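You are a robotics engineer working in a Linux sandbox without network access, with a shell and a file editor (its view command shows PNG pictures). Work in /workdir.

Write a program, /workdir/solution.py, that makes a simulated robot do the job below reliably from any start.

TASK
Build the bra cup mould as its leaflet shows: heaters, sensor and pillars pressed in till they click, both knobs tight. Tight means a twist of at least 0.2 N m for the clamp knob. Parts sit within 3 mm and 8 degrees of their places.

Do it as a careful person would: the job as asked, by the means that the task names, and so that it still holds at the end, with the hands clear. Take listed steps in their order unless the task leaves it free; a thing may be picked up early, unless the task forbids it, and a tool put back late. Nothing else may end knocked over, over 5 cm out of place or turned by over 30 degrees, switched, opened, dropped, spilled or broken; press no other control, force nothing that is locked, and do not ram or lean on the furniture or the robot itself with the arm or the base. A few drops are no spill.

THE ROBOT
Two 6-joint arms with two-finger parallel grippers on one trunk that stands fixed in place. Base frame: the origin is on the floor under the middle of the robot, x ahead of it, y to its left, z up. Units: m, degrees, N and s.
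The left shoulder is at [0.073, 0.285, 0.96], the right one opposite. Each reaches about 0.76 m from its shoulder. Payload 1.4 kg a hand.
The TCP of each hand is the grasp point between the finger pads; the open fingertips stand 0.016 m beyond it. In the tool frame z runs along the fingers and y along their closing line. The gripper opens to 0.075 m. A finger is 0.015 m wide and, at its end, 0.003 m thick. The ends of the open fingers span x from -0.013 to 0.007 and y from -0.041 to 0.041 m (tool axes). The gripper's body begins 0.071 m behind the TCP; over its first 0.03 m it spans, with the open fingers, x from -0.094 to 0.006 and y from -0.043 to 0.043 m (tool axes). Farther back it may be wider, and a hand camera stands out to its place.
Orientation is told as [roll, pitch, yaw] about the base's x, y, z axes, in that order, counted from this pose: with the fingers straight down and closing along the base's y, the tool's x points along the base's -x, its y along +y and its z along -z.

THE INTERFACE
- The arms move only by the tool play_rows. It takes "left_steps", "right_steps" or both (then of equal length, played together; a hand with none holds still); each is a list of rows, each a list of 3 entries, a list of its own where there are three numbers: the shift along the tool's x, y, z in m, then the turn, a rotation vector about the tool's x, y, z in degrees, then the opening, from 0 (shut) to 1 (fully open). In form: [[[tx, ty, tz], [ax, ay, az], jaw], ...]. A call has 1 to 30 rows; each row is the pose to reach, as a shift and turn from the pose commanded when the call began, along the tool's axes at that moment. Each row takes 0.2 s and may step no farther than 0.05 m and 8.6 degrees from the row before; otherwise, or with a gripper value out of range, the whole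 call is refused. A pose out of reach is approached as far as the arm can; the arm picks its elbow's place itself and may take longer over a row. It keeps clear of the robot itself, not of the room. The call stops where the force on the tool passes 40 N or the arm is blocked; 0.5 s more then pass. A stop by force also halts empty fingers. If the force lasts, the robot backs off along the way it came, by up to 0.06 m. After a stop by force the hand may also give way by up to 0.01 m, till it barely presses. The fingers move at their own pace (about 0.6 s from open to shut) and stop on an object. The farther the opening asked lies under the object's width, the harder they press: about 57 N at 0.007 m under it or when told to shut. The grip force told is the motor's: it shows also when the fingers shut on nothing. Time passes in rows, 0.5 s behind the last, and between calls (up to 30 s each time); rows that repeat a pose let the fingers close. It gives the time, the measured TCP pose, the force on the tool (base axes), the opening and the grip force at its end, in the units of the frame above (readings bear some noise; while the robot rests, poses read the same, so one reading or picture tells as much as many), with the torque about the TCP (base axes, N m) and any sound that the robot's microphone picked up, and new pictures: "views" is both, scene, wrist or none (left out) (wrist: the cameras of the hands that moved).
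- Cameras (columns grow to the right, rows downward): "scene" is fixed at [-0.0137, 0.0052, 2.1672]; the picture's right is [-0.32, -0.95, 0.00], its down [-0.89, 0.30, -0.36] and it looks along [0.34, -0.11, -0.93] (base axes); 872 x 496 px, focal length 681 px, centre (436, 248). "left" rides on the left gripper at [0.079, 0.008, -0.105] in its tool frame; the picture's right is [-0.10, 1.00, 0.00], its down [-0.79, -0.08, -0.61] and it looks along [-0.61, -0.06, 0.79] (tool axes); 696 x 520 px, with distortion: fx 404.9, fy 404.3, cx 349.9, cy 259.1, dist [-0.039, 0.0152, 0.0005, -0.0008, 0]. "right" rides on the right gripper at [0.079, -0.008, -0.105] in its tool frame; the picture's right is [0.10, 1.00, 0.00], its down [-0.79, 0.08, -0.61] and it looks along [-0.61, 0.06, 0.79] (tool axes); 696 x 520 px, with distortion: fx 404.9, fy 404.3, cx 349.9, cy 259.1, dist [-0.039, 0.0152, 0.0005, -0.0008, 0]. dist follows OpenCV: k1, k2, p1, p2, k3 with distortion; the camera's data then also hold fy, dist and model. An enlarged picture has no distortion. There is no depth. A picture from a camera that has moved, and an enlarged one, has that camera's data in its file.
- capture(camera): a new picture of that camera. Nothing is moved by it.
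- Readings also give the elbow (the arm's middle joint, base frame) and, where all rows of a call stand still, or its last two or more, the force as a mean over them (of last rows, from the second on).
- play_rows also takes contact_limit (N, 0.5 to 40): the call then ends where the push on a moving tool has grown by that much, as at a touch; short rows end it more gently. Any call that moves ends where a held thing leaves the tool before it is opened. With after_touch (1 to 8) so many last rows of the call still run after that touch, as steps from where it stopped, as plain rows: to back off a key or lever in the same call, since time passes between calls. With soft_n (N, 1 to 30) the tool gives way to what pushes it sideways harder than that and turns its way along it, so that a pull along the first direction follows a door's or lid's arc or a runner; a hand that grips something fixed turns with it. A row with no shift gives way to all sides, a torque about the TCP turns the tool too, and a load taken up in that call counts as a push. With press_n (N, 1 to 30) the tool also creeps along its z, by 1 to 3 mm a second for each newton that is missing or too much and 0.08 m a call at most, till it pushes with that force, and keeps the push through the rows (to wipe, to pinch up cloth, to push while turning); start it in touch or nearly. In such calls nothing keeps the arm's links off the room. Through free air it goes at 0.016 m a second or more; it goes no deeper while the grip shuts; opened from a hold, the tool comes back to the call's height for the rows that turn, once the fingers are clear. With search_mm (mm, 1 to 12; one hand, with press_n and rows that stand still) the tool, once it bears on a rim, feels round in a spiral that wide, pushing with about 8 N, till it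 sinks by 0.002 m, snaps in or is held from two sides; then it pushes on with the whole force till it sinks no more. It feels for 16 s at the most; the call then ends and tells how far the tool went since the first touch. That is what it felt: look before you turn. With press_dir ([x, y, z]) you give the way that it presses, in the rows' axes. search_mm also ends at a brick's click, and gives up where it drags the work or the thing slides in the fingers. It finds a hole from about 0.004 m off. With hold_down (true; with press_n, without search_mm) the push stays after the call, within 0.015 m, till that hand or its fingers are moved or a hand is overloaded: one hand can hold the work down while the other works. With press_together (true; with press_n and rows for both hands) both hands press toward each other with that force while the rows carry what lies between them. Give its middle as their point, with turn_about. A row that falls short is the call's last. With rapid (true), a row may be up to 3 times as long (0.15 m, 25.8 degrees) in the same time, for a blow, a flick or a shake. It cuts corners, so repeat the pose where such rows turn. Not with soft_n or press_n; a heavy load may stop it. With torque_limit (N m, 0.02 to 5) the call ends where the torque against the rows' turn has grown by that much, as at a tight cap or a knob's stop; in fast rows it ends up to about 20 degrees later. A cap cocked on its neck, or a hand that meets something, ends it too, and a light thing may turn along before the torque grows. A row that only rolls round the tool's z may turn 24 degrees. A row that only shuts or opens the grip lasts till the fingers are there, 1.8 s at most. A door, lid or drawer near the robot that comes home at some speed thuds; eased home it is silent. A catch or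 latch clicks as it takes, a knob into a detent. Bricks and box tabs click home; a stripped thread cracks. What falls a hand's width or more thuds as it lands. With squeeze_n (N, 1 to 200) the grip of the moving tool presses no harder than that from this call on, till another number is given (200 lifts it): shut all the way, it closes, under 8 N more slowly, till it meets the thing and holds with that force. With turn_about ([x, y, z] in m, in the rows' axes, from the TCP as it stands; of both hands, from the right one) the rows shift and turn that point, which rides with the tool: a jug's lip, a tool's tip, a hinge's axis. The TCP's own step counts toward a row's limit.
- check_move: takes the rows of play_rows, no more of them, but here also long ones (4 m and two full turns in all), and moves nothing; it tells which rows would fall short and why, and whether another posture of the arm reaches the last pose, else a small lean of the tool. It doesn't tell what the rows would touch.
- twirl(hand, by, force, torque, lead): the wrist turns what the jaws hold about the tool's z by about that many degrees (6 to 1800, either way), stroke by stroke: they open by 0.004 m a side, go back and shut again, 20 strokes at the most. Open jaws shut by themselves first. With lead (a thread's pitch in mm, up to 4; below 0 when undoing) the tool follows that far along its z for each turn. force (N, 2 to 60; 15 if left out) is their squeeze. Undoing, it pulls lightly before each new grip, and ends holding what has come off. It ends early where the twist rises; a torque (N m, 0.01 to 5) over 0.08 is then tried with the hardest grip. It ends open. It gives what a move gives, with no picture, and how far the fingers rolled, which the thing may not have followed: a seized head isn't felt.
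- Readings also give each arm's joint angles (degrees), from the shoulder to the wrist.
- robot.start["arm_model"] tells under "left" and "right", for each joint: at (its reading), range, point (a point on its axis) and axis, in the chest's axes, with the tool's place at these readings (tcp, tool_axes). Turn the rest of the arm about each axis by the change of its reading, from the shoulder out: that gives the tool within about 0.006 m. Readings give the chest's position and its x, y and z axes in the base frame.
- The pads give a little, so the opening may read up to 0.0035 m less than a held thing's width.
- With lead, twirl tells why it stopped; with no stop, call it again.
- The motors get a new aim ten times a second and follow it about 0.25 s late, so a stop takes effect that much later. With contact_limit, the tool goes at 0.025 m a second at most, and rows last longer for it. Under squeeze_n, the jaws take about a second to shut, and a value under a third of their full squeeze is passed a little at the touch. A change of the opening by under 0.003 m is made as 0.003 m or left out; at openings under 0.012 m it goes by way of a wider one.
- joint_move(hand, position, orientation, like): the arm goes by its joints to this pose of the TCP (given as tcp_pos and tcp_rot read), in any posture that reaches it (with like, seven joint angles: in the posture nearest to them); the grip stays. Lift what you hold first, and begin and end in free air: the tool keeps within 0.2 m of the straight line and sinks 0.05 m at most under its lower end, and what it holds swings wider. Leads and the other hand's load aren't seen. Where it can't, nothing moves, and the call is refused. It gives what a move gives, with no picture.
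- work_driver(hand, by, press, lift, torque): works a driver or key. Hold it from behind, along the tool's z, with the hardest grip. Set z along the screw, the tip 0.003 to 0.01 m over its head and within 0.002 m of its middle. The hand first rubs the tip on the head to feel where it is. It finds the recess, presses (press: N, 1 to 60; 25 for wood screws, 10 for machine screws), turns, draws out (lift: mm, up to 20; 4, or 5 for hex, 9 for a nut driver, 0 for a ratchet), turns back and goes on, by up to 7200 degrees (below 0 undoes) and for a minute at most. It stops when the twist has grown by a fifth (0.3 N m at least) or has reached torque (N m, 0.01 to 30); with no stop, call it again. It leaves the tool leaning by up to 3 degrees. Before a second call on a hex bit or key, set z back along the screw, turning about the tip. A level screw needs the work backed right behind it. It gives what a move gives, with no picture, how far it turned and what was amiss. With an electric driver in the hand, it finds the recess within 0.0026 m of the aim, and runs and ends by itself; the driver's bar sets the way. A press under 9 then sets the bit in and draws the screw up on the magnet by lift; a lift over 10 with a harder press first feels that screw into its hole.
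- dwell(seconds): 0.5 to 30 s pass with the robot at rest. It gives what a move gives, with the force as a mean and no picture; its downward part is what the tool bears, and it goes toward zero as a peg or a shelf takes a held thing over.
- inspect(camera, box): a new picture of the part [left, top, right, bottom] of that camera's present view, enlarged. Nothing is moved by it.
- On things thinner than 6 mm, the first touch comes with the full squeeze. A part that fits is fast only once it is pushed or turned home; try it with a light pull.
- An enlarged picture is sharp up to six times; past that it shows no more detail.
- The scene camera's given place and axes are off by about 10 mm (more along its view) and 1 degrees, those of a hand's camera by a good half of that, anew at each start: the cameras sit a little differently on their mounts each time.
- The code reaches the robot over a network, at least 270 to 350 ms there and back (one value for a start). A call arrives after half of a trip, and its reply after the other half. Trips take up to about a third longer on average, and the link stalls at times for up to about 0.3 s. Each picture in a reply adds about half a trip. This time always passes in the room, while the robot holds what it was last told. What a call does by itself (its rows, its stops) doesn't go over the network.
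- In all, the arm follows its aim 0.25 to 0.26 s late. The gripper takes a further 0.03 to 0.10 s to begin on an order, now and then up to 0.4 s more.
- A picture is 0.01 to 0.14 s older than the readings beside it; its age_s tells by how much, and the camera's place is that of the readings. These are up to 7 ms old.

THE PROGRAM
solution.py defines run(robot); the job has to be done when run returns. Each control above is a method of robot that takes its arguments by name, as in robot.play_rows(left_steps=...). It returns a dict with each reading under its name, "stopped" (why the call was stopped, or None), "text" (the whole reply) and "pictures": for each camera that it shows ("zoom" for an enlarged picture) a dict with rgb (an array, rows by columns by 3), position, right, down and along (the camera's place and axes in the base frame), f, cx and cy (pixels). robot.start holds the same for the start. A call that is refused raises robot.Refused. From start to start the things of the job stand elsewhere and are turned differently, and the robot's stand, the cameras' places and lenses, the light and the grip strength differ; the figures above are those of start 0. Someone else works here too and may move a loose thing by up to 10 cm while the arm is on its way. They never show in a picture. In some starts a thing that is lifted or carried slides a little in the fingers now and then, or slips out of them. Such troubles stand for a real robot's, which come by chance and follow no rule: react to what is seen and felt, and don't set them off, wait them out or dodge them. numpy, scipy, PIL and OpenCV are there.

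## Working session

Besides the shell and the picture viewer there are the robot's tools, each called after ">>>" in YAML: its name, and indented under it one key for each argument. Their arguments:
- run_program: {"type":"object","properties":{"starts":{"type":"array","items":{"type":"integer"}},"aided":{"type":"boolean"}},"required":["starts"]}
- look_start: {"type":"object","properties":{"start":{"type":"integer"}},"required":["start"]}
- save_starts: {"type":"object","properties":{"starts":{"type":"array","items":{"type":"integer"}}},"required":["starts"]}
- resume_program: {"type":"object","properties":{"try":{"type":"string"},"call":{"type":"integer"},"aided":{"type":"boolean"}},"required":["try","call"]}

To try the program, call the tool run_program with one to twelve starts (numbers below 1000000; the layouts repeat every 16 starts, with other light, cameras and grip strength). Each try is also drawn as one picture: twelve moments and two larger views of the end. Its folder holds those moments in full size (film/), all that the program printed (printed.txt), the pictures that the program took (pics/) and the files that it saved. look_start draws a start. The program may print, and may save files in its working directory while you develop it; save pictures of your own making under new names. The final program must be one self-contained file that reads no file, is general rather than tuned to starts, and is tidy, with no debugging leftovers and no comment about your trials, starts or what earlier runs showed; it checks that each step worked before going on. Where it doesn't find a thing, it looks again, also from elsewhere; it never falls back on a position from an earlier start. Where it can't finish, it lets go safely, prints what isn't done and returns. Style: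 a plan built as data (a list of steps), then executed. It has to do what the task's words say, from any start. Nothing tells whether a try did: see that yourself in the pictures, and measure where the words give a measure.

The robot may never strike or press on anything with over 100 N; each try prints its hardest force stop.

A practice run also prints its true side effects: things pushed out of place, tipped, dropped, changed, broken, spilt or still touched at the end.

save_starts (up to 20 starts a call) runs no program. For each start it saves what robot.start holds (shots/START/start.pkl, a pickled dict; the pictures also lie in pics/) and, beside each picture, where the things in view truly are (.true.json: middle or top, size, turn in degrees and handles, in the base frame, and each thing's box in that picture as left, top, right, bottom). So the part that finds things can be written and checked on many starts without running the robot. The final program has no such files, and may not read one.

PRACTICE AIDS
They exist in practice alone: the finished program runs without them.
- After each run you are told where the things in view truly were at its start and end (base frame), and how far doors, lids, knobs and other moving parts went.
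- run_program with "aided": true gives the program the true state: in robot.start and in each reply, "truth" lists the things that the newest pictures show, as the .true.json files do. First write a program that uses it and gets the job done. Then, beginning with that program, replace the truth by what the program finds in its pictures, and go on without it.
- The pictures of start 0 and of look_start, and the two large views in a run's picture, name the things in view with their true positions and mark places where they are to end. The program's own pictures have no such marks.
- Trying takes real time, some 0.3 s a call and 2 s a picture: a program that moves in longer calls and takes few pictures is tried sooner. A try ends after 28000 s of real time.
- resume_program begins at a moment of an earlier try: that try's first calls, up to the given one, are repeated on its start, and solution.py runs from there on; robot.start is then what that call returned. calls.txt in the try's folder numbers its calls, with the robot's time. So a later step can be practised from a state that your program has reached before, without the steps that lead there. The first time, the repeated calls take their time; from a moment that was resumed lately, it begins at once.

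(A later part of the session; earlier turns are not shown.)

```bash
cd /workdir && cat dev/src/00_head.py dev/src/10_geometry.py dev/src/20_picture.py
```

```text
"""Builds the bra cup mould of the leaflet with two soft arms.

The world frame is the robot's base frame, levelled on the mould's plate. All lengths are in
metres and all angles in radians. Poses are 4 x 4 matrices, or stacks of them.
"""
import itertools
from dataclasses import dataclass, field

import cv2
import numpy as np
from scipy.optimize import least_squares
from scipy.spatial.transform import Rotation

MM = 0.001
DEG = np.pi / 180
TABLE = 0.74
X, Y, Z = np.eye(3)


class Trouble(Exception):
    """A step did not work as meant."""
# ------------------------------------------------------------------ geometry


def unit(v):
    return v / np.maximum(np.linalg.norm(v, axis=-1, keepdims=True), 1e-12)


def shift(x=0.0, y=0.0, z=0.0):
    x, y, z = np.broadcast_arrays(x, y, z)
    T = np.tile(np.eye(4), x.shape + (1, 1))
    T[..., 0, 3], T[..., 1, 3], T[..., 2, 3] = x, y, z
    return T


def rot(axis, angle):
    """Turn about the x, y or z axis."""
    i, j = {"x": (1, 2), "y": (2, 0), "z": (0, 1)}[axis]
    T = np.tile(np.eye(4), np.shape(angle) + (1, 1))
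    T[..., i, i] = T[..., j, j] = np.cos(angle)
    T[..., j, i], T[..., i, j] = np.sin(angle), -np.sin(angle)
    return T


def pose(position, axes):
    T = shift(*position)
    T[:3, :3] = axes
    return T


def inverse(T):
    return np.linalg.inv(T)


def apply(T, points):
    return points @ np.swapaxes(T[..., :3, :3], -1, -2) + T[..., None, :3, 3]


def moved(T, twist):
    """T shifted by twist[:3] and turned about its own origin by twist[3:], in world axes."""
    return pose(T[:3, 3] + twist[:3], Rotation.from_rotvec(twist[3:]).as_matrix() @ T[:3, :3])


def difference(A, B):
    """The twist that takes B to A."""
    turn = Rotation.from_matrix(A[..., :3, :3] @ np.swapaxes(B[..., :3, :3], -1, -2)).as_rotvec()
    return np.concatenate([A[..., :3, 3] - B[..., :3, 3], turn], -1)


def between(A, B, count):
    """Poses on the straight way from A to B, without A."""
    twist = difference(B, A)
    return np.array([moved(A, twist * k / count) for k in range(1, count + 1)])


def raised(T, height):
    return shift(z=height) @ T


def angle_between(a, b):
    return np.arccos(np.clip(np.sum(unit(a) * unit(b), -1), -1, 1))


def tool_axes(heading, tilt, spin=0.0):
    """Fingers down, leaning by tilt toward heading with the camera below, then spun."""
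    return rot("z", heading) @ rot("y", np.pi - tilt) @ rot("z", spin)


def grid(*values):
    return [v.ravel() for v in np.meshgrid(*values, indexing="ij")]


class Solids:
    """A set of boxes and cylinders, with signed distances and sight lines."""

    def __init__(self, poses=(), halves=(), rounds=()):
        self.poses = np.reshape(poses, (-1, 4, 4))
        self.halves = np.reshape(halves, (-1, 3))
        self.rounds = np.array(rounds, bool)

    def __add__(self, other):
        return Solids(np.r_[self.poses, other.poses], np.r_[self.halves, other.halves],
                      np.r_[self.rounds, other.rounds])

    def at(self, T):
        return Solids(T @ self.poses, self.halves, self.rounds)

    def distance(self, points, far=0.06):
        """Distance of each point from the nearest solid, told up to far."""
        flat = points.reshape(-1, 3)
        result = np.full(len(flat), far)
        x, y, z = np.ascontiguousarray(flat.T)
        for T, half, is_round in zip(self.poses, self.halves, self.rounds):
            span = np.abs(T[:3, :3]) @ half + far
            near = np.flatnonzero((np.abs(z - T[2, 3]) < span[2]) & (np.abs(x - T[0, 3]) < span[0])
                                  & (np.abs(y - T[1, 3]) < span[1]))
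            if len(near):
                local = np.abs((flat[near] - T[:3, 3]) @ T[:3, :3])
                if is_round:
                    local[:, 0], local[:, 1] = np.hypot(local[:, 0], local[:, 1]), -1.0
                out = local - half
                gap = np.linalg.norm(np.maximum(out, 0), axis=1) + np.minimum(out.max(1), 0)
                result[near] = np.minimum(result[near], gap)
        return result.reshape(points.shape[:-1])

    def hide(self, points, eye, depth=0.3 * MM):
        """Which points lie behind a solid, seen from the eye."""
        steps = np.geomspace(1.5 * MM, 0.16, 40)
        ray = points[:, None] + unit(eye - points)[:, None] * steps[:, None]
        return self.distance(ray, far=0.001).min(1) < -depth


def box(x, y, z):
    """A box from its three ranges."""
    span = np.array([x, y, z], float)
    return Solids([shift(*span.mean(1))], [(span[:, 1] - span[:, 0]) / 2], [False])


def cylinder(radius, z, x=0.0, y=0.0):
    return Solids([shift(x, y, (z[0] + z[1]) / 2)], [[radius, radius, (z[1] - z[0]) / 2]], [True])
# ------------------------------------------------------------------ pictures and outline fitting


def given_place(data):
    """The camera's pose as the robot tells it."""
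    axes = np.stack([data["right"], data["down"], data["along"]], 1)
    return pose(data["position"], Rotation.from_matrix(axes).as_matrix())


class Picture:
    """A pinhole picture and the pose of its camera in the world."""

    def __init__(self, rgb, f, centre, place):
        self.rgb, self.f, self.centre, self.place = rgb, f, np.array(centre, float), place
        self.tone = cv2.GaussianBlur(np.log(rgb.astype(np.float32) + 25), (0, 0), 0.8)
        self.screen = Solids()

    @classmethod
    def of(cls, data, place):
        rgb, f = np.ascontiguousarray(data["rgb"]), data["f"]
        cx, cy = data["cx"] - 0.5, data["cy"] - 0.5
        if np.any(data.get("dist", 0)):
            lens = np.array([[f, 0, cx], [0, data.get("fy", f), cy], [0, 0, 1]])
            pinhole = np.array([[f, 0, cx], [0, f, cy], [0, 0, 1]])
            maps = cv2.initUndistortRectifyMap(lens, np.array(data["dist"], float), None, pinhole,
                                               rgb.shape[1::-1], cv2.CV_32FC1)
            rgb = cv2.remap(rgb, *maps, cv2.INTER_CUBIC, borderMode=cv2.BORDER_REPLICATE)
        return cls(rgb, f, (cx, cy), place)

    @property
    def eye(self):
        return self.place[:3, 3]

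    def project(self, points):
        local = (points - self.eye) @ self.place[:3, :3]
        return local[..., :2] / np.maximum(local[..., 2:], 1e-3) * self.f + self.centre

    def inside(self, pixels, border=2):
        size = np.array(self.rgb.shape[1::-1])
        return np.all((pixels > border) & (pixels < size - 1 - border), -1)

    def on_level(self, pixels, height):
        """Where the sight lines of these pixels cross a level plane."""
        flat = (pixels - self.centre) / self.f
        rays = np.concatenate([flat, np.ones_like(flat[..., :1])], -1) @ self.place[:3, :3].T
        return self.eye + rays * (height - self.eye[2]) / np.minimum(rays[..., 2:], -1e-3)

    def pixel_size(self, point):
        return max((point - self.eye) @ self.place[:3, 2], 0.02) / self.f

    def sample(self, image, pixels):
        """Values of an image of this picture's size at a 2-d array of pixels."""
        return cv2.remap(image, pixels.astype(np.float32), None, cv2.INTER_LINEAR,
                         borderMode=cv2.BORDER_REPLICATE)

    def edges(self, pixels, normals, signs, reach):
        """Offset along each normal of the best edge within reach, and its strength."""
        step = 0.5
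        offsets = np.arange(-np.ceil(reach / step) - 2, np.ceil(reach / step) + 3) * step
        line = pixels[:, None] + normals[:, None] * offsets[:, None]
        side = normals[:, None, ::-1] * [1.2, -1.2]
        tone = sum(self.sample(self.tone, line + k * side) for k in (-1, 0, 1)) / 3
        slope = (tone[:, 2:] - tone[:, :-2]) / (2 * step)
        strength = np.sqrt(np.mean(slope ** 2, 2))
        strength[slope.mean(2) * signs[:, None] < 0] *= 0.1
        left, middle, right = strength[:, :-2], strength[:, 1:-1], strength[:, 2:]
        offsets = offsets[2:-2]
        merit = np.sqrt(middle) * np.exp(-0.5 * (offsets / reach) ** 2)
        best = np.arange(len(pixels)), (merit * ((middle >= left) & (middle >= right))).argmax(1)
        a, b, c = left[best], middle[best], right[best]
        fine = np.clip(0.5 * (a - c) / np.minimum(a - 2 * b + c, -1e-6), -0.5, 0.5)
        return offsets[best[1]] + fine * step, b * ((b >= a) & (b >= c))


@dataclass
class Shape:
    """A body: solids that fill it and the lines that show in pictures.

    rings are (x, y, z, radius, sign) about the z axis, with sign 1 where they are darker inside.
    sides are (x, y, z0, z1, radius) of cylinders. lines are pairs of end points.
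    """
    solids: Solids
    rings: list = field(default_factory=list)
    sides: list = field(default_factory=list)
    lines: list = field(default_factory=list)

    def outline(self, eye, spacing):
        """Points, tangents and contrast signs of the lines, seen from an eye in body axes."""
        parts = []

        def add_line(a, b):
            count = int(np.clip(np.linalg.norm(b - a) / spacing, 4, 40))
            along = (np.arange(count)[:, None] + 0.5) / count
            parts.append((a + (b - a) * along, np.tile(unit(b - a), (count, 1)), np.zeros(count)))

        for x, y, z, radius, sign in self.rings:
            count = int(np.clip(2 * np.pi * radius / spacing, 16, 96))
            angle = np.arange(count)[:, None] * 2 * np.pi / count
            out = np.cos(angle) * X + np.sin(angle) * Y
            parts.append(([x, y, z] + radius * out, np.cross(Z, out), np.full(count, sign * np.sign(eye[2] - z))))
        for x, y, z0, z1, radius in self.sides:
            toward = np.array([eye[0] - x, eye[1] - y, 0])
            cosine = radius / max(np.linalg.norm(toward), 1e-6)
            if cosine < 0.9:
                for sense in (-1, 1):
                    out = cosine * unit(toward) + sense * np.sqrt(1 - cosine ** 2) * np.cross(Z, unit(toward))
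                    add_line([x, y, z0] + radius * out, [x, y, z1] + radius * out)
        for a, b in self.lines:
            add_line(np.array(a, float), np.array(b, float))
        return [np.concatenate(column) for column in zip(*parts)]

    def trace(self, picture, T, others=None):
        """The visible outline at pose T: world points, pixels, normals and signs."""
        eye = apply(inverse(T), picture.eye[None])[0]
        points, tangents, signs = self.outline(eye, 3 * picture.pixel_size(T[:3, 3]))
        points, tangents = apply(T, points), tangents @ T[:3, :3].T
        pixels = picture.project(points)
        normals = unit(picture.project(points + 0.1 * MM * tangents) - pixels)[:, ::-1] * [-1, 1]
        seen = picture.inside(pixels, 4) & ~self.solids.at(T).hide(points, picture.eye)
        seen &= ~(picture.screen + (others or Solids())).hide(points, picture.eye, -0.9 * MM)
        return points[seen], pixels[seen], normals[seen], signs[seen]


@dataclass
class Fit:
    """A fitted pose, the share of the visible outline that lies on edges, and its size."""
    pose: np.ndarray
    support: float
    count: int


def freedom(shifts, turns, axes=np.eye(3)):
    """Twists by which a pose may be expected to be off, along and about these axes."""
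    twists = np.zeros((6, 6))
    twists[:3, :3], twists[3:, 3:] = axes * np.multiply(shifts, MM), axes * np.multiply(turns, DEG)
    return twists


EDGE = 0.012


def fit_outline(pictures, shape, start, twists, reach, others=None):
    """Move a shape along the twists till its outline lies on the pictures' edges."""
    amounts, T, found = np.zeros(twists.shape[1]), start, Fit(start, 0.0, 0)
    for share in (1.0, 0.7, 0.5, 0.3, 0.15, 0.0, 0.0):
        rows, gaps, strengths, widths = [], [], [], []
        for picture in pictures:
            points, pixels, normals, signs = shape.trace(picture, T, others)
            if len(points) < 4:
                continue
            width = max(2.0, share * reach / picture.pixel_size(T[:3, 3]))
            gap, strength = picture.edges(pixels, normals, signs, width)
            local = (points - picture.eye) @ picture.place[:3, :3]
            pull = np.c_[normals, -np.sum(normals * local[:, :2], 1) / local[:, 2]] * picture.f / local[:, 2:]
            pull = pull @ picture.place[:3, :3].T
            rows.append(np.c_[pull, np.cross(points - T[:3, 3], pull)] @ twists)
            gaps.append(gap), strengths.append(strength), widths.append(np.full(len(gap), width))
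        if not rows:
            return found
        rows, gaps, strengths, widths = map(np.concatenate, (rows, gaps, strengths, widths))
        trust = np.clip(strengths / (3 * EDGE), 0, 1) ** 2
        step = np.zeros_like(amounts)
        for tightness in (1.0, 0.5, 0.3, 0.3):
            weight = trust / (1 + ((gaps - rows @ step) / (tightness * widths)) ** 2) ** 2 / (0.4 * widths) ** 2
            step = np.linalg.solve(rows.T * weight @ rows + np.eye(len(step)), rows.T * weight @ gaps - amounts)
        amounts = amounts + step
        T = moved(start, twists @ amounts)
        found = Fit(T, np.mean((strengths > EDGE) & (np.abs(gaps - rows @ step) < 1.0)), len(gaps))
    return found


def dark_holes(picture, height):
    """Middles (as complex numbers) and diameters of the round dark spots on a level plane."""
    grey = cv2.GaussianBlur(picture.rgb.max(2), (0, 0), 0.7)
    middles, sizes = [], []
    for level in np.geomspace(14, 130, 9):
        for contour in cv2.findContours((grey < level).astype(np.uint8), cv2.RETR_LIST, cv2.CHAIN_APPROX_NONE)[0]:
            if not 10 <= len(contour) <= 500 or cv2.contourArea(contour, True) > 0:
                continue
            flat = (picture.on_level(contour[:, 0].astype(float), height)[:, :2] / MM).astype(np.float32)
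            (x, y), (short, long), _ = cv2.fitEllipse(flat)
            if 3 < short and long < min(40, 1.5 * short) and cv2.contourArea(flat) > 0.72 * short * long:
                middle = complex(x, y) * MM
                size = (short + long) / 2 * MM + picture.pixel_size(np.array([x * MM, y * MM, height]))
                twins = [k for k, m in enumerate(middles) if abs(m - middle) < 3 * MM]
                if twins:
                    middles[twins[0]], sizes[twins[0]] = middle, size
                else:
                    middles.append(middle), sizes.append(size)
    return np.array(middles), np.array(sizes)


def match_holes(picture, pattern, height, slack, near=None):
    """Find a pattern of (x, y, diameter) holes: the pose, and the pixels of the matched holes."""
    seen, sizes = dark_holes(picture, height)
    if len(seen) < 4:
        return None, {}
    model = pattern[:, 0] + 1j * pattern[:, 1]
    alike = np.abs(np.log(sizes[:, None] / pattern[:, 2])) < 0.35
    spot, hole = np.nonzero(alike)
    a, b = np.triu_indices(len(spot), 1)
    a, b = a[hole[a] != hole[b]], b[hole[a] != hole[b]]
    turn = (seen[spot[a]] - seen[spot[b]]) / (model[hole[a]] - model[hole[b]])
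    origin = seen[spot[a]] - turn * model[hole[a]]
    keep = np.abs(np.abs(turn) - 1) < slack
    if near is not None:
        keep &= (np.abs(origin - complex(*near[:2, 3])) < 0.09) & (np.abs(turn - complex(*near[:2, 0])) < 0.35)
    if not keep.any():
        return None, {}
    turn, origin = turn[keep], origin[keep]
    gaps = np.abs((turn[:, None] * model + origin[:, None])[:, None] - seen[:, None]) + ~alike
    tolerance = 2 * MM + 0.05 * slack
    best = np.maximum(0, 1 - (gaps.min(1) / tolerance) ** 2).sum(1).argmax()
    pixels = picture.project(np.c_[seen.real, seen.imag, np.full(len(seen), height)])
    matched = {k: pixels[gap.argmin()] for k, gap in enumerate(gaps[best].T) if gap.min() < tolerance}
    return shift(origin[best].real, origin[best].imag, height) @ rot("z", np.angle(turn[best])), matched
```

```bash
cd /workdir && cat dev/src/30_arm.py dev/src/40_models.py
```

```text
# ------------------------------------------------------------------ the arms

SHOULDER, UPPER_ARM, FOREARM, WRIST, HAND_LENGTH, HAND_OFFSET = 0.02, 0.264, 0.2522, 0.074, 0.1663, 0.044
ELBOW_BEND = 13.76 * DEG
JOINT_RANGE = np.array([[-148, -88, 2, -88, -88, -118], [173, 118, 175, 88, 88, 118]]) * DEG
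STIFFNESS = np.array([80.0, 80.0, 80.0, 10.0, 10.0, 10.0])
FRICTION = np.array([0.24, 0.85, 0.6, 0.4, 0.46, 0.42]) * DEG
GEAR_GIVE = np.array([0.05, 0.07, 0.03, 0.4, 0.2, 0.0]) * DEG
GEAR_PLAY = np.array([0.2, 0.0, 0.0, 0.08, 0.07, 0.07]) * DEG
PLAY_TORQUE = np.array([0.2, 0.2, 0.2, 0.04, 0.04, 0.04])
LINK_MASSES = np.array([1.24, 0.85, 0.46, 0.35, 0.55])
# How far off may be: the base's place and turn, the joint zeros, the camera's place and turn.
ERROR_SIZES = np.repeat([20 * MM, 1.5 * DEG, 3 * DEG, 3 * DEG, 4 * MM, 0.4 * DEG], 3)
FULL_OPENING = 0.075


def link_frames(q):
    """Frames at the shoulder, the elbow, the two wrist joints and the TCP, in the arm's base."""
    q = np.moveaxis(q, -1, 0)
    shoulder = rot("z", q[0]) @ shift(SHOULDER) @ rot("y", q[1])
    elbow = shoulder @ shift(z=UPPER_ARM) @ rot("y", q[2] - ELBOW_BEND)
    pitch = elbow @ shift(z=FOREARM) @ rot("y", q[3] + ELBOW_BEND)
    yaw = pitch @ shift(z=WRIST) @ rot("x", q[4])
    return shoulder, elbow, pitch, yaw, yaw @ rot("z", q[5]) @ shift(HAND_OFFSET, 0, HAND_LENGTH)


def forward(q):
    return link_frames(q)[-1]


def backward(T):
    """Joint angles for TCP poses in the arm's base; not a number where out of reach."""
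    wrist = (T @ shift(-HAND_OFFSET, 0, -HAND_LENGTH))[..., :3, 3]
    heading = np.arctan2(wrist[..., 1], wrist[..., 0])
    turned = rot("z", -heading) @ T
    pitch = np.arctan2(turned[..., 0, 2], turned[..., 2, 2]) % (2 * np.pi)
    yaw = -np.arcsin(np.clip(turned[..., 1, 2], -1, 1))
    rolled = rot("x", -yaw) @ rot("y", -pitch) @ turned
    out = np.hypot(wrist[..., 0], wrist[..., 1]) - SHOULDER - WRIST * np.sin(pitch)
    up = wrist[..., 2] - WRIST * np.cos(pitch)
    cosine = (out ** 2 + up ** 2 - UPPER_ARM ** 2 - FOREARM ** 2) / (2 * UPPER_ARM * FOREARM)
    bend = np.arccos(np.where(np.abs(cosine) < 1, cosine, np.nan))
    lift = np.arctan2(out, up) - np.arctan2(FOREARM * np.sin(bend), UPPER_ARM + FOREARM * np.cos(bend))
    return np.stack([heading, lift, bend + ELBOW_BEND, pitch - lift - bend - ELBOW_BEND, yaw,
                     np.arctan2(rolled[..., 1, 0], rolled[..., 0, 0])], -1)


def joint_axes(q):
    """A point on each joint's axis, the axes, and the TCP pose."""
    shoulder, elbow, pitch, yaw, tcp = link_frames(q)
    points = np.array([np.zeros(3)] + [T[:3, 3] for T in (shoulder, elbow, pitch, yaw, yaw)])
    return points, np.array([Z, shoulder[:3, 1], elbow[:3, 1], pitch[:3, 1], yaw[:3, 0], yaw[:3, 2]]), tcp


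def jacobian(q):
    points, axes, tcp = joint_axes(q)
    return np.c_[np.cross(axes, tcp[:3, 3] - points), axes].T


def holding_torque(q):
    """The torques with which the motors bear the arm's own weight."""
    p, axes, tcp = joint_axes(q)
    centres = np.array([(p[1] + p[2]) / 2, 0.45 * p[2] + 0.55 * p[3], 0.2 * p[3] + 0.8 * p[4], p[4],
                        p[4] + tcp[:3, :3] @ [0.005, 0, 0.085]])
    arms = np.cross(centres[None] - p[:, None], 9.81 * Z) * LINK_MASSES[:, None]
    return np.triu(np.einsum("jmk,jk->jm", arms, axes), -1).sum(1)


def gear_slip(q, command):
    """How far the links trail what the motors read."""
    torque = STIFFNESS * (command - q) + holding_torque(q)
    return GEAR_GIVE * torque + GEAR_PLAY * np.tanh(torque / PLAY_TORQUE)


class Arm:
    """One arm: its calibrated kinematics, and moves that allow for its friction and softness.

    Joint angles are those of the links; only `motors` and `command` are as the motors read them.
    """

    def __init__(self, robot, side):
        self.robot, self.side = robot, side
        self.sign = 1 if side == "right" else -1
        self.mirror = np.array([self.sign, 1, 1, 1, self.sign, self.sign])
        self.limits = np.sort(JOINT_RANGE * self.mirror, 0)
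        self.given_base = shift(0.06, -0.3 * self.sign, 0.96)
        self.errors, self.views = np.zeros(18), []
        self.read(robot.start)
        self.given_mount = inverse(self.given_base @ forward(self.motors)) @ given_place(robot.start["pictures"][side])
        self.command = self.motors.copy()
        self.opening = FULL_OPENING
        self.lags = np.array([-FRICTION, FRICTION])
        self.rising = np.ones(6, bool)
        self.held = None

    def read(self, reply):
        angles = np.delete(reply[self.side + "_joint angles"], 2) - np.array([0, 0, 0, 0, 90, 0])
        axes = Rotation.from_euler("xyz", reply[self.side + "_tcp_rot"], degrees=True).as_matrix()
        tcp = pose(reply[self.side + "_tcp_pos"], axes) @ rot("y", np.pi)
        self.motors = np.nanmean([angles * DEG * self.mirror, backward(inverse(self.given_base) @ tcp)], 0)
        self.width = reply[self.side + "_width"]
        self.reply = reply

    def call(self, control, **arguments):
        try:
            self.read(getattr(self.robot, control)(**arguments))
        except self.robot.Refused as refusal:
            raise Trouble(f"the {self.side} arm refused a move: {refusal}") from refusal
        return self.reply

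    @property
    def base(self):
        return moved(self.given_base, self.errors[:6])

    @property
    def joints(self):
        return self.motors + self.errors[6:12] - gear_slip(self.motors, self.command)

    @property
    def tool(self):
        return self.base @ forward(self.joints)

    @property
    def mount(self):
        return moved(self.given_mount, self.errors[12:])

    def solve(self, T):
        return backward(inverse(self.base) @ T)

    def room(self, q):
        """The least angle left to a joint's limit; below zero where out of reach."""
        motors = q - self.errors[6:12]
        room = np.minimum(motors - self.limits[0], self.limits[1] - motors)
        room[..., 2] = np.minimum(room[..., 2], np.minimum(q[..., 2], motors[..., 2]) - ELBOW_BEND - 12 * DEG)
        return np.nan_to_num(room.min(-1), nan=-1.0)

    def calibrate(self, place):
        """Refit the arm's errors, given where its camera truly is now."""
        self.views.append((self.motors - gear_slip(self.motors, self.command), place))
        joints, places = map(np.array, zip(*self.views))

        def misfit(sizes):
            errors = sizes * ERROR_SIZES
            camera = moved(self.given_base, errors[:6]) @ forward(joints + errors[6:12]) @ moved(self.given_mount, errors[12:])
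            off = difference(camera @ shift(z=0.2), places @ shift(z=0.2))
            return np.r_[(off / np.repeat([0.5 * MM, 0.12 * DEG], 3)).ravel(), sizes]

        self.errors = least_squares(misfit, self.errors / ERROR_SIZES, loss="soft_l1", f_scale=2.0).x * ERROR_SIZES

    def resync(self):
        """Make the commanded pose known again, by an absolute move to where the arm is."""
        T = self.given_base @ forward(self.motors)
        angles = Rotation.from_matrix((T @ rot("y", np.pi))[:3, :3]).as_euler("xyz", degrees=True)
        command = self.motors.copy()
        self.call("joint_move", hand=self.side, position=T[:3, 3].tolist(), orientation=angles.tolist())
        self.command = command

    def send(self, commands, **options):
        """Play motor commands as rows, split where they are too long."""
        steps, last = [], self.command
        for command in np.clip(commands, self.limits[0] + 0.3 * DEG, self.limits[1] - 0.3 * DEG):
            command[2] = max(command[2], ELBOW_BEND + 4 * DEG)
            for count in range(1, 80):
                part = np.linspace(last, command, count + 1)
                poses = forward(part)
                twists = difference(poses[1:], poses[:-1])
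                if (np.linalg.norm(twists.reshape(-1, 2, 3), axis=2) < [0.045, 8 * DEG]).all():
                    break
            steps += list(part[1:])
            last = command
        while steps:
            count = next(n for n in range(min(30, len(steps)), 0, -1)
                         if np.abs(steps[n - 1] - self.command).sum() < 170 * DEG or n == 1)
            part, steps = np.array(steps[:count]), steps[count:]
            twists = difference(inverse(forward(self.command)) @ forward(part), np.eye(4))
            rows = [[t[:3].tolist(), (t[3:] / DEG).tolist(), self.opening / FULL_OPENING] for t in twists]
            self.call("play_rows", **{self.side + "_steps": rows}, **options)
            self.command = part[-1]
            if self.reply["stopped"]:
                self.command = self.motors.copy()
                raise Trouble(f"the {self.side} arm was stopped: {self.reply['stopped']}")

    def follow(self, path, wrench=np.zeros(6), learn=True, **options):
        """Lead the links along joint angles, pushing with a wrench (or one for each point).

        Each motor is told to go farther by the lag that its friction causes. In free air the lag is
        learnt from where the arm comes to rest.
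        """
        last = self.joints
        commands = []
        for q, push in zip(path, np.broadcast_to(wrench, (len(path), 6))):
            self.rising = np.where(np.abs(q - last) > 0.15 * DEG, q > last, self.rising)
            last = np.where(np.abs(q - last) > 0.15 * DEG, q, last)
            lag = np.where(self.rising, self.lags[1], self.lags[0]) + jacobian(q).T @ push / STIFFNESS
            commands.append(q - self.errors[6:12] + gear_slip(q, q + lag) + lag)
        self.send(np.array(commands), **options)
        if learn:
            miss = 0.4 * np.clip(path[-1] - self.joints, -2 * DEG, 2 * DEG)
            self.lags += miss * np.where([~self.rising, self.rising], 1.0, 0.5)
            middle = np.clip(self.lags.mean(0), -4 * DEG, 4 * DEG)
            half = np.clip((self.lags[1] - self.lags[0]) / 2, 0.3 * FRICTION, 2 * FRICTION)
            self.lags = np.array([middle - half, middle + half])

    def line(self, T, step=0.015, **options):
        """Move the tool straight to a pose."""
        twist = difference(T, self.tool)
        count = int(max(np.linalg.norm(twist[:3]) / step, np.linalg.norm(twist[3:]) / (5 * DEG))) + 1
        path = self.solve(between(self.tool, T, count))
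        if self.room(path).min() < -0.5 * DEG:
            raise Trouble(f"the {self.side} arm does not reach")
        self.follow(path, **options)

    def miss(self, T):
        """How far the fingers are from a pose."""
        twist = difference(T, self.tool)
        return np.linalg.norm(twist[:3]) + 0.02 * np.linalg.norm(twist[3:])

    def settle(self, T, tolerance=0.8 * MM, tries=5):
        for _ in range(tries):
            if self.miss(T) < tolerance:
                break
            self.line(T)

    def grip(self, opening, **options):
        self.opening = float(np.clip(opening, 0, FULL_OPENING))
        self.send(np.array([self.command]), **options)
        return self.width

    def look(self, box=None):
        """A picture of the hand's camera, enlarged where a box is given."""
        if box is None:
            data = self.robot.capture(camera=self.side)["pictures"][self.side]
        else:
            data = self.robot.inspect(camera=self.side, box=[float(v) for v in box])["pictures"]["zoom"]
        return Picture.of(data, self.tool @ self.mount)
# ------------------------------------------------------------------ the parts

PLATE_TOP = TABLE + 21 * MM
PILLAR_HOLES = [(a * 62 * MM, b * 122 * MM) for a in (1, -1) for b in (1, -1)]
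HEATER_HOLES = [(a * 66 * MM, b * 64 * MM) for a in (1, -1) for b in (1, -1)]
DIE_HOLES = [(0.0, -64 * MM), (0.0, 64 * MM)]
SENSOR_HOLE = (-30 * MM, 0.0)
STUDS = [(62 * MM, 0.0), (-62 * MM, 0.0)]
STUD_HEIGHT = 67 * MM
PLATE_HOLES = np.array([(*p, 12 * MM) for p in PILLAR_HOLES] + [(*p, 10 * MM) for p in HEATER_HOLES]
                       + [(*p, 30 * MM) for p in DIE_HOLES] + [(*SENSOR_HOLE, 6 * MM)])


def rectangle(x, y, z):
    corners = [(x, y, z), (-x, y, z), (-x, -y, z), (x, -y, z)]
    return list(zip(corners, corners[1:] + corners[:1]))


PLATE = Shape(sum((cylinder(4 * MM, (0, STUD_HEIGHT), *p) for p in STUDS), box((-0.08, 0.08), (-0.138, 0.138), (-0.021, 0))),
              rings=[(x, y, 0, d / 2, 1) for x, y, d in PLATE_HOLES], lines=rectangle(0.08, 0.138, 0))
ROOM = box((0.1, 1.2), (-1.5, 1.0), (0.6, TABLE)) + box((-0.2, 0.19), (-0.6, 0.6), (0.6, 0.9))
```

```bash
cd /workdir && cat dev/src/50_motion.py dev/src/70_bench.py dev/devtail.py dev/explib.py dev/exp4.py
```

```text
# ------------------------------------------------------------------ moving clear of things

# A finger in slices along the tool's z: from, to, back edge, front edge and thickness, in mm.
FINGER_SLICES = np.array([(16, 11, -4, 7, 3.5), (11, 4, -8, 7, 5), (4, -6, -13, 8, 8), (-6, -18, -20, 9, 11),
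                          (-18, -30, -29, 10, 15), (-30, -42, -42, 12, 19), (-42, -51, -64, 13, 22),
                          (-51, -66, -93, 15, 26)])


def hand_solids(opening):
    """Fingers and gripper body in the tool frame."""
    solids = box((-0.094, 0.018), (-0.05, 0.05), (-0.1, -0.066))
    for high, low, back, front, thick in FINGER_SLICES * MM:
        for sense in (-1, 1):
            solids += box((back, front), sorted([sense * opening / 2, sense * (opening / 2 + thick)]), (low, high))
    return solids


def skin(solids, spacing=9 * MM):
    """Points that cover the surface of some solids."""
    points = []
    for T, half, is_round in zip(solids.poses, solids.halves, solids.rounds):
        local = np.stack(grid(*[np.linspace(-1, 1, int(2 * h / spacing) + 2) for h in half]), 1)
        local = local[np.abs(local).max(1) > 0.999]
        if is_round:
            local[:, :2] = unit(local[:, :2]) * np.abs(local[:, :2]).max(1, keepdims=True)
        points.append(apply(T, local * half))
    return np.concatenate(points)


def hand_balls(arm, opening):
    """Balls (x, y, z, radius) in the tool frame that cover the hand and its camera."""
    points = skin(hand_solids(opening), 12 * MM)
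    camera = (arm.given_mount @ shift(z=-0.012))[:3, 3]
    rod = np.linspace(camera, [-0.02, 0, -0.122], 8)
    motor = np.linspace([-HAND_OFFSET, 0, -0.11], [-HAND_OFFSET, 0, -HAND_LENGTH], 4)
    return np.r_[np.c_[points, np.zeros(len(points))], [[*camera, 0.019]],
                 np.c_[rod, np.full(8, 0.009)], np.c_[motor, np.full(4, 0.033)]]


def clearance(arm, q, solids, balls):
    """The least gap between the arm with these balls on its tool and the solids, for each q."""
    _, elbow, pitch, yaw, tcp = (arm.base @ T for T in link_frames(q))
    links = np.stack([yaw[:, :3, 3]] + [pitch[:, :3, 3] * (1 - k) + elbow[:, :3, 3] * k for k in (0, 0.2, 0.4, 0.6)], 1)
    points = np.concatenate([apply(tcp, balls[:, :3]), links], 1)
    radii = np.r_[balls[:, 3], np.full(links.shape[1], 0.04)]
    gaps = np.empty(points.shape[:2])
    for group, far in ((radii < 0.01, 0.035), (radii >= 0.01, 0.07)):
        gaps[:, group] = solids.distance(points[:, group], far) - radii[group]
    return gaps.min(1)


def joint_path(corners, stride=0.03):
    """Joint angles through some corners, in even steps that ease off at both ends."""
    weights = np.array([0.55, 0.55, 0.4, 0.3, 0.3, 0.25])
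    lengths = np.r_[0, np.cumsum(np.linalg.norm(np.diff(corners, axis=0) * weights, axis=1) + 1e-9)]
    count = int(lengths[-1] / stride) + 2
    even = np.arange(1, count + 1) / count
    along = lengths[-1] * (even - np.sin(2 * np.pi * even) / (2 * np.pi) * min(1.0, 6 / count))
    return np.stack([np.interp(along, lengths, column) for column in np.transpose(corners)], 1)


def route(arm, start, goal, solids, balls):
    """A joint path that keeps clear, going over things by lifting at the shoulder."""
    lifts = np.array([0, 5, 11, 20, 34]) * DEG
    ends = np.minimum(clearance(arm, np.array([start, goal]), solids, balls) - 2 * MM, 0.02)
    best, best_gap = None, -np.inf
    for up, down in sorted(itertools.product(lifts, lifts), key=sum):
        corners = np.array([start, start, goal, goal])
        corners[1:3, 1] -= [up, down]
        path = joint_path(corners, 0.012)
        away = np.linalg.norm(forward(path)[:, None, :3, 3] - forward(corners[::3])[:, :3, 3], axis=2)
        wanted = np.minimum((ends + 0.2 * away).min(1), 0.022)
        gap = (clearance(arm, path, solids, balls) - wanted).min()
        if gap > best_gap:
            best, best_gap = joint_path(corners), gap
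        if gap >= 0:
            break
    return best if best_gap > -0.01 else None


def viewpoints(arm, target, distance, solids, balls, slant=(0, 45), gap=0.02, ahead=12 * DEG):
    """Joint angles from which the camera sees a point a little above the fingertips."""
    heading, lean, spin = grid(np.arange(-180, 180, 20) * DEG, np.linspace(*slant, 5) * DEG, np.arange(-180, 180, 20) * DEG)
    cameras = shift(*target) @ tool_axes(heading, lean, spin) @ shift(z=-distance) @ rot("x", -ahead)
    q = arm.solve(cameras @ inverse(arm.mount))
    q = q[arm.room(q) > 6 * DEG]
    return q[clearance(arm, q, solids, balls) > gap]
# ------------------------------------------------------------------ the bench


class Bench:
    """What is known of the work table, and the arms that work on it."""

    def __init__(self, robot):
        self.arms = {side: Arm(robot, side) for side in ("right", "left")}
        self.plate = None
        self.fixtures = box((0.25, 1.2), (-1.0, 0.7), (TABLE, 0.85))
        self.things = []

    def obstacles(self, without=()):
        solids = ROOM + self.fixtures
        for thing in self.things:
            if thing not in without:
                solids += thing.solids
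        return solids

    def balls(self, arm):
        return hand_balls(arm, arm.width)

    def travel(self, arm, goal):
        path = route(arm, arm.joints, goal, self.obstacles(), self.balls(arm))
        if path is None:
            raise Trouble(f"the {arm.side} arm finds no free way")
        arm.follow(path)

    def rest(self, arm):
        self.travel(arm, np.array([-25 * arm.sign, -5, 85, 88, 0, 0]) * DEG * [1, 1, 1, 0.95, 1, 1])

    def look(self, arm, box=None):
        picture = arm.look(box)
        picture.screen = hand_solids(arm.width).at(arm.tool)
        return picture

    def see_plate(self, picture, slack):
        """The plate's pose as this picture shows it, or None."""
        T, matched = match_holes(picture, PLATE_HOLES, PLATE_TOP, slack, self.plate)
        if len(matched) < 5:
            return None
        points = np.c_[PLATE_HOLES[list(matched), :2], np.zeros(len(matched))]
        pixels, twists = np.array(list(matched.values())), freedom([30] * 3, [5] * 3)
        amounts = least_squares(lambda a: np.r_[(picture.project(apply(moved(T, twists @ a), points)) - pixels).ravel(), a],
                                np.zeros(6), loss="soft_l1").x
        fit = fit_outline([picture], PLATE, moved(T, twists @ amounts), freedom([5] * 3, [1.5] * 3), 3 * MM)
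        return fit.pose if fit.support > 0.6 else None

    def find_plate(self, arm):
        for x, y in ((0.52, -0.07), (0.45, -0.2), (0.62, -0.1), (0.45, 0.05)):
            q = viewpoints(arm, (x, y, PLATE_TOP), 0.4, self.obstacles(), self.balls(arm), (20, 45))
            if len(q):
                self.travel(arm, q[np.abs(q - arm.joints).sum(1).argmin()])
                picture = self.look(arm)
                T = self.see_plate(picture, 0.2)
                if T is not None:
                    self.plate = shift(*T[:2, 3], PLATE_TOP) @ rot("z", np.arctan2(T[1, 0], T[0, 0]))
                    arm.calibrate(self.plate @ inverse(T) @ picture.place)
                    return
        raise Trouble("the plate is not in sight")

    def calibrate(self, arm, count, distances):
        """Look at the plate from postures that differ much, and fit the arm's errors."""
        for attempt in range(2 * count):
            if len(arm.views) >= count:
                return
            distance = distances[min(len(arm.views), len(distances) - 1)]
            q = viewpoints(arm, self.plate[:3, 3], distance, self.obstacles(), self.balls(arm), (0, 50))
            if not len(q):
                q = viewpoints(arm, self.plate[:3, 3], distance + 0.08, self.obstacles(), self.balls(arm), (20, 60))
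            taken = np.array([joints for joints, _ in arm.views] + [arm.joints])
            novelty = np.linalg.norm((q[:, None] - taken) * [2, 1, 1, 1, 1, 0.5], axis=2).min(1)
            self.travel(arm, q[novelty.argmax() if arm.views else novelty.argmin()])
            picture = self.look(arm)
            T = self.see_plate(picture, 0.2 if len(arm.views) < 3 else 0.06)
            if T is not None:
                print(arm.side, attempt, (difference(T, self.plate) / np.repeat([MM, DEG], 3)).round(2))
                arm.calibrate(self.plate @ inverse(T) @ picture.place)
        raise Trouble(f"the {arm.side} camera does not make out the plate")
# ---- development aids (never in the final program)
import pickle, os, time, sys, traceback
np.set_printoptions(precision=2, suppress=True, linewidth=200)
def watchdog(seconds):
    import threading, signal
    def bark():
        time.sleep(seconds); print('WATCHDOG', flush=True); os.kill(os.getpid(), signal.SIGINT); time.sleep(10); os._exit(3)
    threading.Thread(target=bark, daemon=True).start()
class Tap:
    """counts and logs calls"""
    def __init__(s, robot, n=0):
        s.robot, s.n, s.start, s.Refused = robot, n, robot.start, robot.Refused
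        s.truth = robot.start.get('truth'); s.f = open('log.txt', 'a'); s.t0=time.time()
    def __getattr__(s, name):
        def call(**k):
            r = getattr(s.robot, name)(**k); s.n += 1
            if r.get('truth'): s.truth = r['truth']
            h = k.get('hand') or ('left' if 'left_steps' in k else 'right')
            if 'time' in r:
                extra = {a: b for a, b in r.items() if not a.startswith(('left', 'right', 'chest')) and a not in ('text', 'time', 'pictures', 'truth', 'stopped')}
                s.f.write(f"   #{s.n} t{r['time']} {name} {h[0]} n{len(k.get(h+'_steps',[]))} p{r[h+'_tcp_pos']} F{r[h+'_wrist_force']} w{r[h+'_width']} g{r[h+'_grasp_force']} {r['stopped'] or ''} {extra or ''}\n")
            else: s.f.write(f"   #{s.n} {name} {k}\n")
            s.f.flush()
            return r
        return call
def log(*a):
    with open('log.txt', 'a') as f: print(*a, file=f)
def mm(twist): return (np.asarray(twist) / np.repeat([MM, DEG], 3)).round(1)
class _P(pickle.Pickler):
    def persistent_id(s, o):
        if isinstance(o, Tap): return 'robot'
        if isinstance(o, type) and globals().get(o.__name__) is o and o.__module__==__name__: return 'g:' + o.__name__
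        if type(o).__name__ == 'Kind': return 'g:' + next(k for k, v in globals().items() if v is o)
def dump(obj, name):
    with open(name, 'wb') as f: _P(f).dump(obj)
def undump(name, robot=None):
    class U(pickle.Unpickler):
        def persistent_load(s, i): return robot if i == 'robot' else globals()[i[2:]]
    return U(open(name, 'rb')).load()
def checkpoint(bench, tap):
    dump(bench, f'cp{tap.n}.pkl'); log('CHECKPOINT', tap.n)
def keep(picture, name):
    dump(picture, name + '.pic')
def overlay(picture, items, name, scale=1, crop=None):
    im = cv2.resize(picture.rgb, None, fx=scale, fy=scale, interpolation=cv2.INTER_CUBIC); allp=[]
    for shape, T in items:
        px = shape.trace(picture, T)[1]; allp.append(px)
        for u in px: cv2.circle(im, tuple(int(v) for v in ((u + 0.5) * scale - 0.5) * 8), 4, (0, 255, 0), -1, cv2.LINE_AA, 3)
    if crop:
        c=np.concatenate(allp); c=((c.min(0)+c.max(0))/2*scale).astype(int); a=np.maximum(c-crop,0); im=im[a[1]:a[1]+2*crop,a[0]:a[0]+2*crop]
    cv2.imwrite(name, im[..., ::-1])
def peg(radius, pin):
    R, r = radius * MM, pin * MM
    return Shape(cylinder(R, (0, 18.5 * MM)) + cylinder(R - 1.5 * MM, (0, 20 * MM)) + cylinder(r, (-16 * MM, 0)) + cylinder(r - MM, (-17 * MM, 0)),
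                 rings=[(0, 0, 0, R, 0), (0, 0, 18.5 * MM, R, 0), (0, 0, 20 * MM, R - 1.5 * MM, 0), (0, 0, -16 * MM, r, 0), (0, 0, -17 * MM, r - MM, 0)],
                 sides=[(0, 0, 0, 18.5 * MM, R), (0, 0, -16 * MM, 0, r)])
HS = peg(8, 5); SS = peg(6.5, 3)
PS = Shape(cylinder(.006, (.002, .083)) + cylinder(.004, (0, .085)), rings=[(0, 0, .002, .006, 0), (0, 0, .083, .006, 0), (0, 0, .085, .004, 0), (0, 0, 0, .004, 0)], sides=[(0, 0, .002, .083, .006)])
def zoom_at(B, a, P, size):
    pic = Picture(np.zeros((520, 696, 3), np.uint8), 404.9, (349.4, 258.6), a.tool @ a.mount)
    u = pic.project(np.array(P)); h = np.clip(size / pic.pixel_size(np.array(P)) / 2, 44, 259); w = h * 696 / 520
    u = np.clip(u, [w, h], [696 - w, 520 - h])
    return B.look(a, [u[0] - w, u[1] - h, u[0] + w, u[1] + h])
def push(a, T, force, rows=3, f0=None):
    w = np.r_[force, 0, 0, 0][:6] if len(force) == 3 else np.array(force); w0 = w if f0 is None else np.r_[f0, 0, 0, 0]
    a.follow(np.repeat(a.solve(T)[None], rows, 0), np.linspace(w0, w, rows + 1)[1:], learn=False)
def sound(a): return [l for l in a.reply['text'].split('\n') if 'sound' in l or 'click' in l or 'heard' in l]
def resume(robot, n, run):
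    tap = Tap(robot, n); B = undump(f'/workdir/runs/{run}/cp{n}.pkl', tap); return tap, B, B.arms['right'], B.arms['left']
def rough(B):
    B.fixtures = box((0.17, 0.5), (-0.25, 0.25), (-0.02, 0.22)).at(B.plate) + PLATE.solids.at(B.plate) + box((0.2, 0.7), (-0.7, 0.6), (TABLE, 0.79)) + box((0.52, 0.55), (-0.44, -0.27), (TABLE, 0.83))
def run(robot):
    watchdog(900)
    tap, B, R, L = resume(robot, 70, '011_start13'); rough(B); R.grip(0.03)
    # pillar
    P = shift(0.5366, -0.3295, 0.7445); G = shift(z=0.070) @ tool_axes(0, 15 * DEG) @ shift(-0.001, 0, -0.003)
    T = P @ G; B.travel(R, R.solve(T @ shift(z=-0.06))); R.line(T @ shift(z=-0.045))
    pic = zoom_at(B, R, apply(P, np.array([[0, 0, .06]]))[0], 0.1); f = fit_outline([pic], PS, P, freedom([2, 2, .5], [1, 1, 1]), 2 * MM, box((0, 1), (-1, 1), (.7, .762))); log('pillar', mm(difference(f.pose, P)), f.support); overlay(pic, [(PS, f.pose)], 'a1.png')
    T = f.pose @ G
    for d in (20, 8, 0): R.line(T @ shift(z=-d * MM)); log('approach', mm(difference(R.tool, T @ shift(z=-d * MM))))
    H = inverse(R.tool) @ f.pose; R.grip(0, squeeze_n=30); log('width', R.width, H[:3, 3] * 1000)
    R.line(raised(R.tool, 0.03), step=0.005, learn=False); R.line(raised(R.tool, 0.05))
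    goal = B.plate @ shift(*PILLAR_HOLES[3]); G = inverse(H)
    T = goal @ rot('z', 0.1) @ G; B.travel(R, R.solve(raised(T, 0.08))); R.line(raised(T, 0.015))
    pic = B.look(R); pf = fit_outline([pic], PLATE, B.plate, freedom([2, 2, 1], [.3, .3, .5]), 3 * MM, PS.solids.at(R.tool @ H)); log('plate', mm(difference(pf.pose, B.plate)), pf.support)
    z = zoom_at(B, R, apply(R.tool @ H, np.array([[0, 0, .04]]))[0], 0.11); hf = fit_outline([z], PS, R.tool @ H, freedom([1.5, 1.5, 1.5], [2, 2, 2], R.tool[:3, :3]), 2 * MM); log('held', mm(difference(hf.pose, R.tool @ H)), hf.support)
    overlay(pic, [(PLATE, pf.pose), (PS, hf.pose)], 'a2.png'); overlay(z, [(PLATE, pf.pose), (PS, hf.pose)], 'a3.png')
    H = inverse(R.tool) @ hf.pose; G = inverse(H); goal = pf.pose @ shift(*PILLAR_HOLES[3]) @ rot('z', 0.1)
    rel = lambda: mm(difference(R.tool @ H, goal))
    for dx, dy in ((4, 0), (-4, 0), (0, 4), (0, -4), (2.5, 0), (-2.5, 0), (0, 2.5), (0, -2.5), (0, 0)):
        T = shift(dx * MM, dy * MM) @ goal @ G
        R.line(raised(T, 0.010), step=0.004, learn=False); R.line(raised(T, 0.006)); R.line(raised(T, 0.003)); a = rel(); R.line(raised(T, -0.001), step=0.002, learn=False); b = rel()
        push(R, T, [0, 0, -3], 3, [0, 0, 0]); log('peck', dx, dy, a[:3], b[:3], rel(), sound(R))
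    f0 = 3
    for F in (6, 9, 12, 16, 20, 25, 30):
        push(R, R.tool, [0, 0, -F], 3, [0, 0, -f0]); f0 = F; log('press', F, rel(), R.reply['right_wrist_force'], sound(R))
        if sound(R): log(R.reply['text']); break
    push(R, R.tool, [0, 0, 0], 4, [0, 0, -f0]); R.grip(0.03); R.line(R.tool @ shift(z=-0.05))
    z = zoom_at(B, R, apply(goal, np.array([[0, 0, .04]]))[0], 0.11); f = fit_outline([z], PS, raised(goal, -0.015), freedom([1, 1, 4], [1, 1, 1]), 4 * MM, PLATE.solids.at(pf.pose)); log('seated', mm(difference(f.pose, goal)), f.support); overlay(z, [(PS, f.pose)], 'a4.png')
    # drag by the right die hole
    R.line(raised(R.tool, 0.04)); R.grip(0); T = B.plate @ shift(*DIE_HOLES[1], 0.006) @ tool_axes(0.6, 0)
    B.travel(R, R.solve(raised(T, 0.08))); R.line(raised(T, 0.02)); R.line(T)
    for k in range(1, 9):
        try: R.line(shift(0, -0.02 * k) @ T, wrench=np.array([0, -min(5 * k, 10), 0, 0, 0, 0]), learn=False); log('drag', mm(difference(R.tool, T)), R.reply['right_wrist_force'])
        except Trouble as t: log(t); break
        if difference(R.tool, T)[1] < -0.012 - 0.02: break
    push(R, R.tool, [0, 0, 0], 4, [0, -10, 0]); R.line(raised(R.tool, 0.1))
```

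```bash
cd /workdir && grep -n "press\|click\|sound\|{" runs/014_start13/log.txt | cut -c1-220 | head -40; cat runs/014_start13/calls.txt | tail -30 | cut -c1-200; ls runs/014_start13
```

```text
4:   #74 inspect {'camera': 'right', 'box': [188.22393267173186, 53.8688695537365, 495.5605636988454, 283.488191585488]}
18:   #83 capture {'camera': 'right'}
20:   #84 inspect {'camera': 'right', 'box': [154.75779039308694, 33.95371344959577, 548.1257045204229, 327.84928147576625]}
77:press 6 [ 0.  -0.3 -3.2  0.6 -0.1 -0.2] [0.0, 0.5, -1.0] []
79:press 9 [-0.5  0.1 -7.   1.  -0.3 -0.3] [0.5, 0.5, 0.7] []
81:press 12 [ -3.8   0.1 -10.5   1.3  -0.1  -0.4] [1.4, 0.2, 5.4] []
83:press 16 [ -3.3  -1.3 -11.2   1.9  -0.1  -0.9] [2.0, 2.1, 11.1] []
85:press 20 [ -2.3   0.1 -14.1   2.8  -0.5  -1.2] [0.9, 0.3, 12.9] []
87:press 25 [ -1.8   2.  -15.8   3.4  -1.   -1.1] [0.9, 0.7, 18.2] []
89:press 30 [ -2.8   2.6 -19.7   3.8  -1.4  -1. ] [0.1, 2.4, 21.0] []
93:   #140 inspect {'camera': 'right', 'box': [190.9828470474942, 41.43694930014985, 511.2212591375558, 280.69553304559815]}
124 266.5 s play_rows
125 267.9 s play_rows
126 269.0 s play_rows
127 270.1 s play_rows
128 271.3 s play_rows
129 272.8 s play_rows
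130 274.2 s play_rows
131 275.7 s play_rows
132 277.1 s play_rows
133 278.6 s play_rows
134 280.0 s play_rows
135 282.0 s play_rows
136 283.5 s play_rows
137 285.2 s play_rows
138 286.5 s play_rows
139 288.1 s play_rows
140 288.5 s inspect
141 290.1 s play_rows
142 292.4 s play_rows
143 297.9 s play_rows
144 300.1 s play_rows
145 302.0 s play_rows
146 303.2 s play_rows
147 304.5 s play_rows
148 306.0 s play_rows
149 307.7 s play_rows
150 309.5 s play_rows
151 311.6 s play_rows
152 313.4 s play_rows
153 315.7 s play_rows
a1.png
a2.png
a3.png
a4.png
calls.txt
film
film.png
log.txt
pics
printed.txt
solution.py
```

View /workdir/start0/pics/000_scene.png

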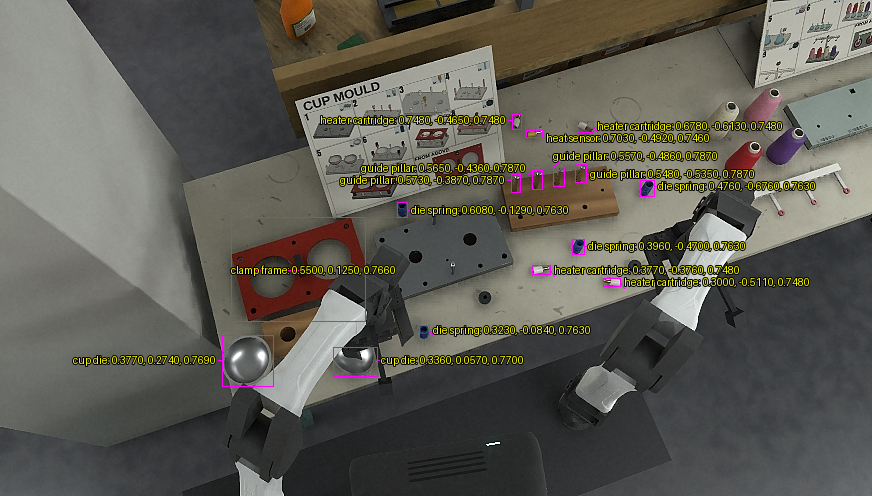

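```bash
cd /workdir && cat dev/mont.py | head -20; python3 dev/mont.py 2 0.8 runs/014_start13/a2.png runs/014_start13/a4.png; ls runs/014_start13/film; python3 -c "
import cv2; print(cv2.imread('tmp/o0.png').shape)"
```

```text
import sys
from PIL import Image, ImageDraw
def mont(fs,out,cols=3,scale=1.0):
    ims=[Image.open(f).convert('RGB') for f in fs]
    W=int(max(i.width for i in ims)*scale); H=int(max(i.height for i in ims)*scale)
    rows=(len(ims)+cols-1)//cols
    M=Image.new('RGB',(W*cols,H*rows))
    for i,im in enumerate(ims):
        im=im.resize((int(im.width*scale),int(im.height*scale)),Image.LANCZOS)
        ImageDraw.Draw(im).text((3,3),fs[i].split('/')[-1],fill=(255,255,0))
        M.paste(im,((i%cols)*W,(i//cols)*H))
    M.save(out)
if __name__=='__main__':
    mont(sys.argv[3:],'/workdir/tmp/m.png',int(sys.argv[1]),float(sys.argv[2]))
00_187s.png
01_197s.png
02_211s.png
03_223s.png
04_235s.png
05_248s.png
06_248s.png
07_262s.png
08_276s.png
09_292s.png
10_310s.png
11_316s.png
(469, 863, 3)
```

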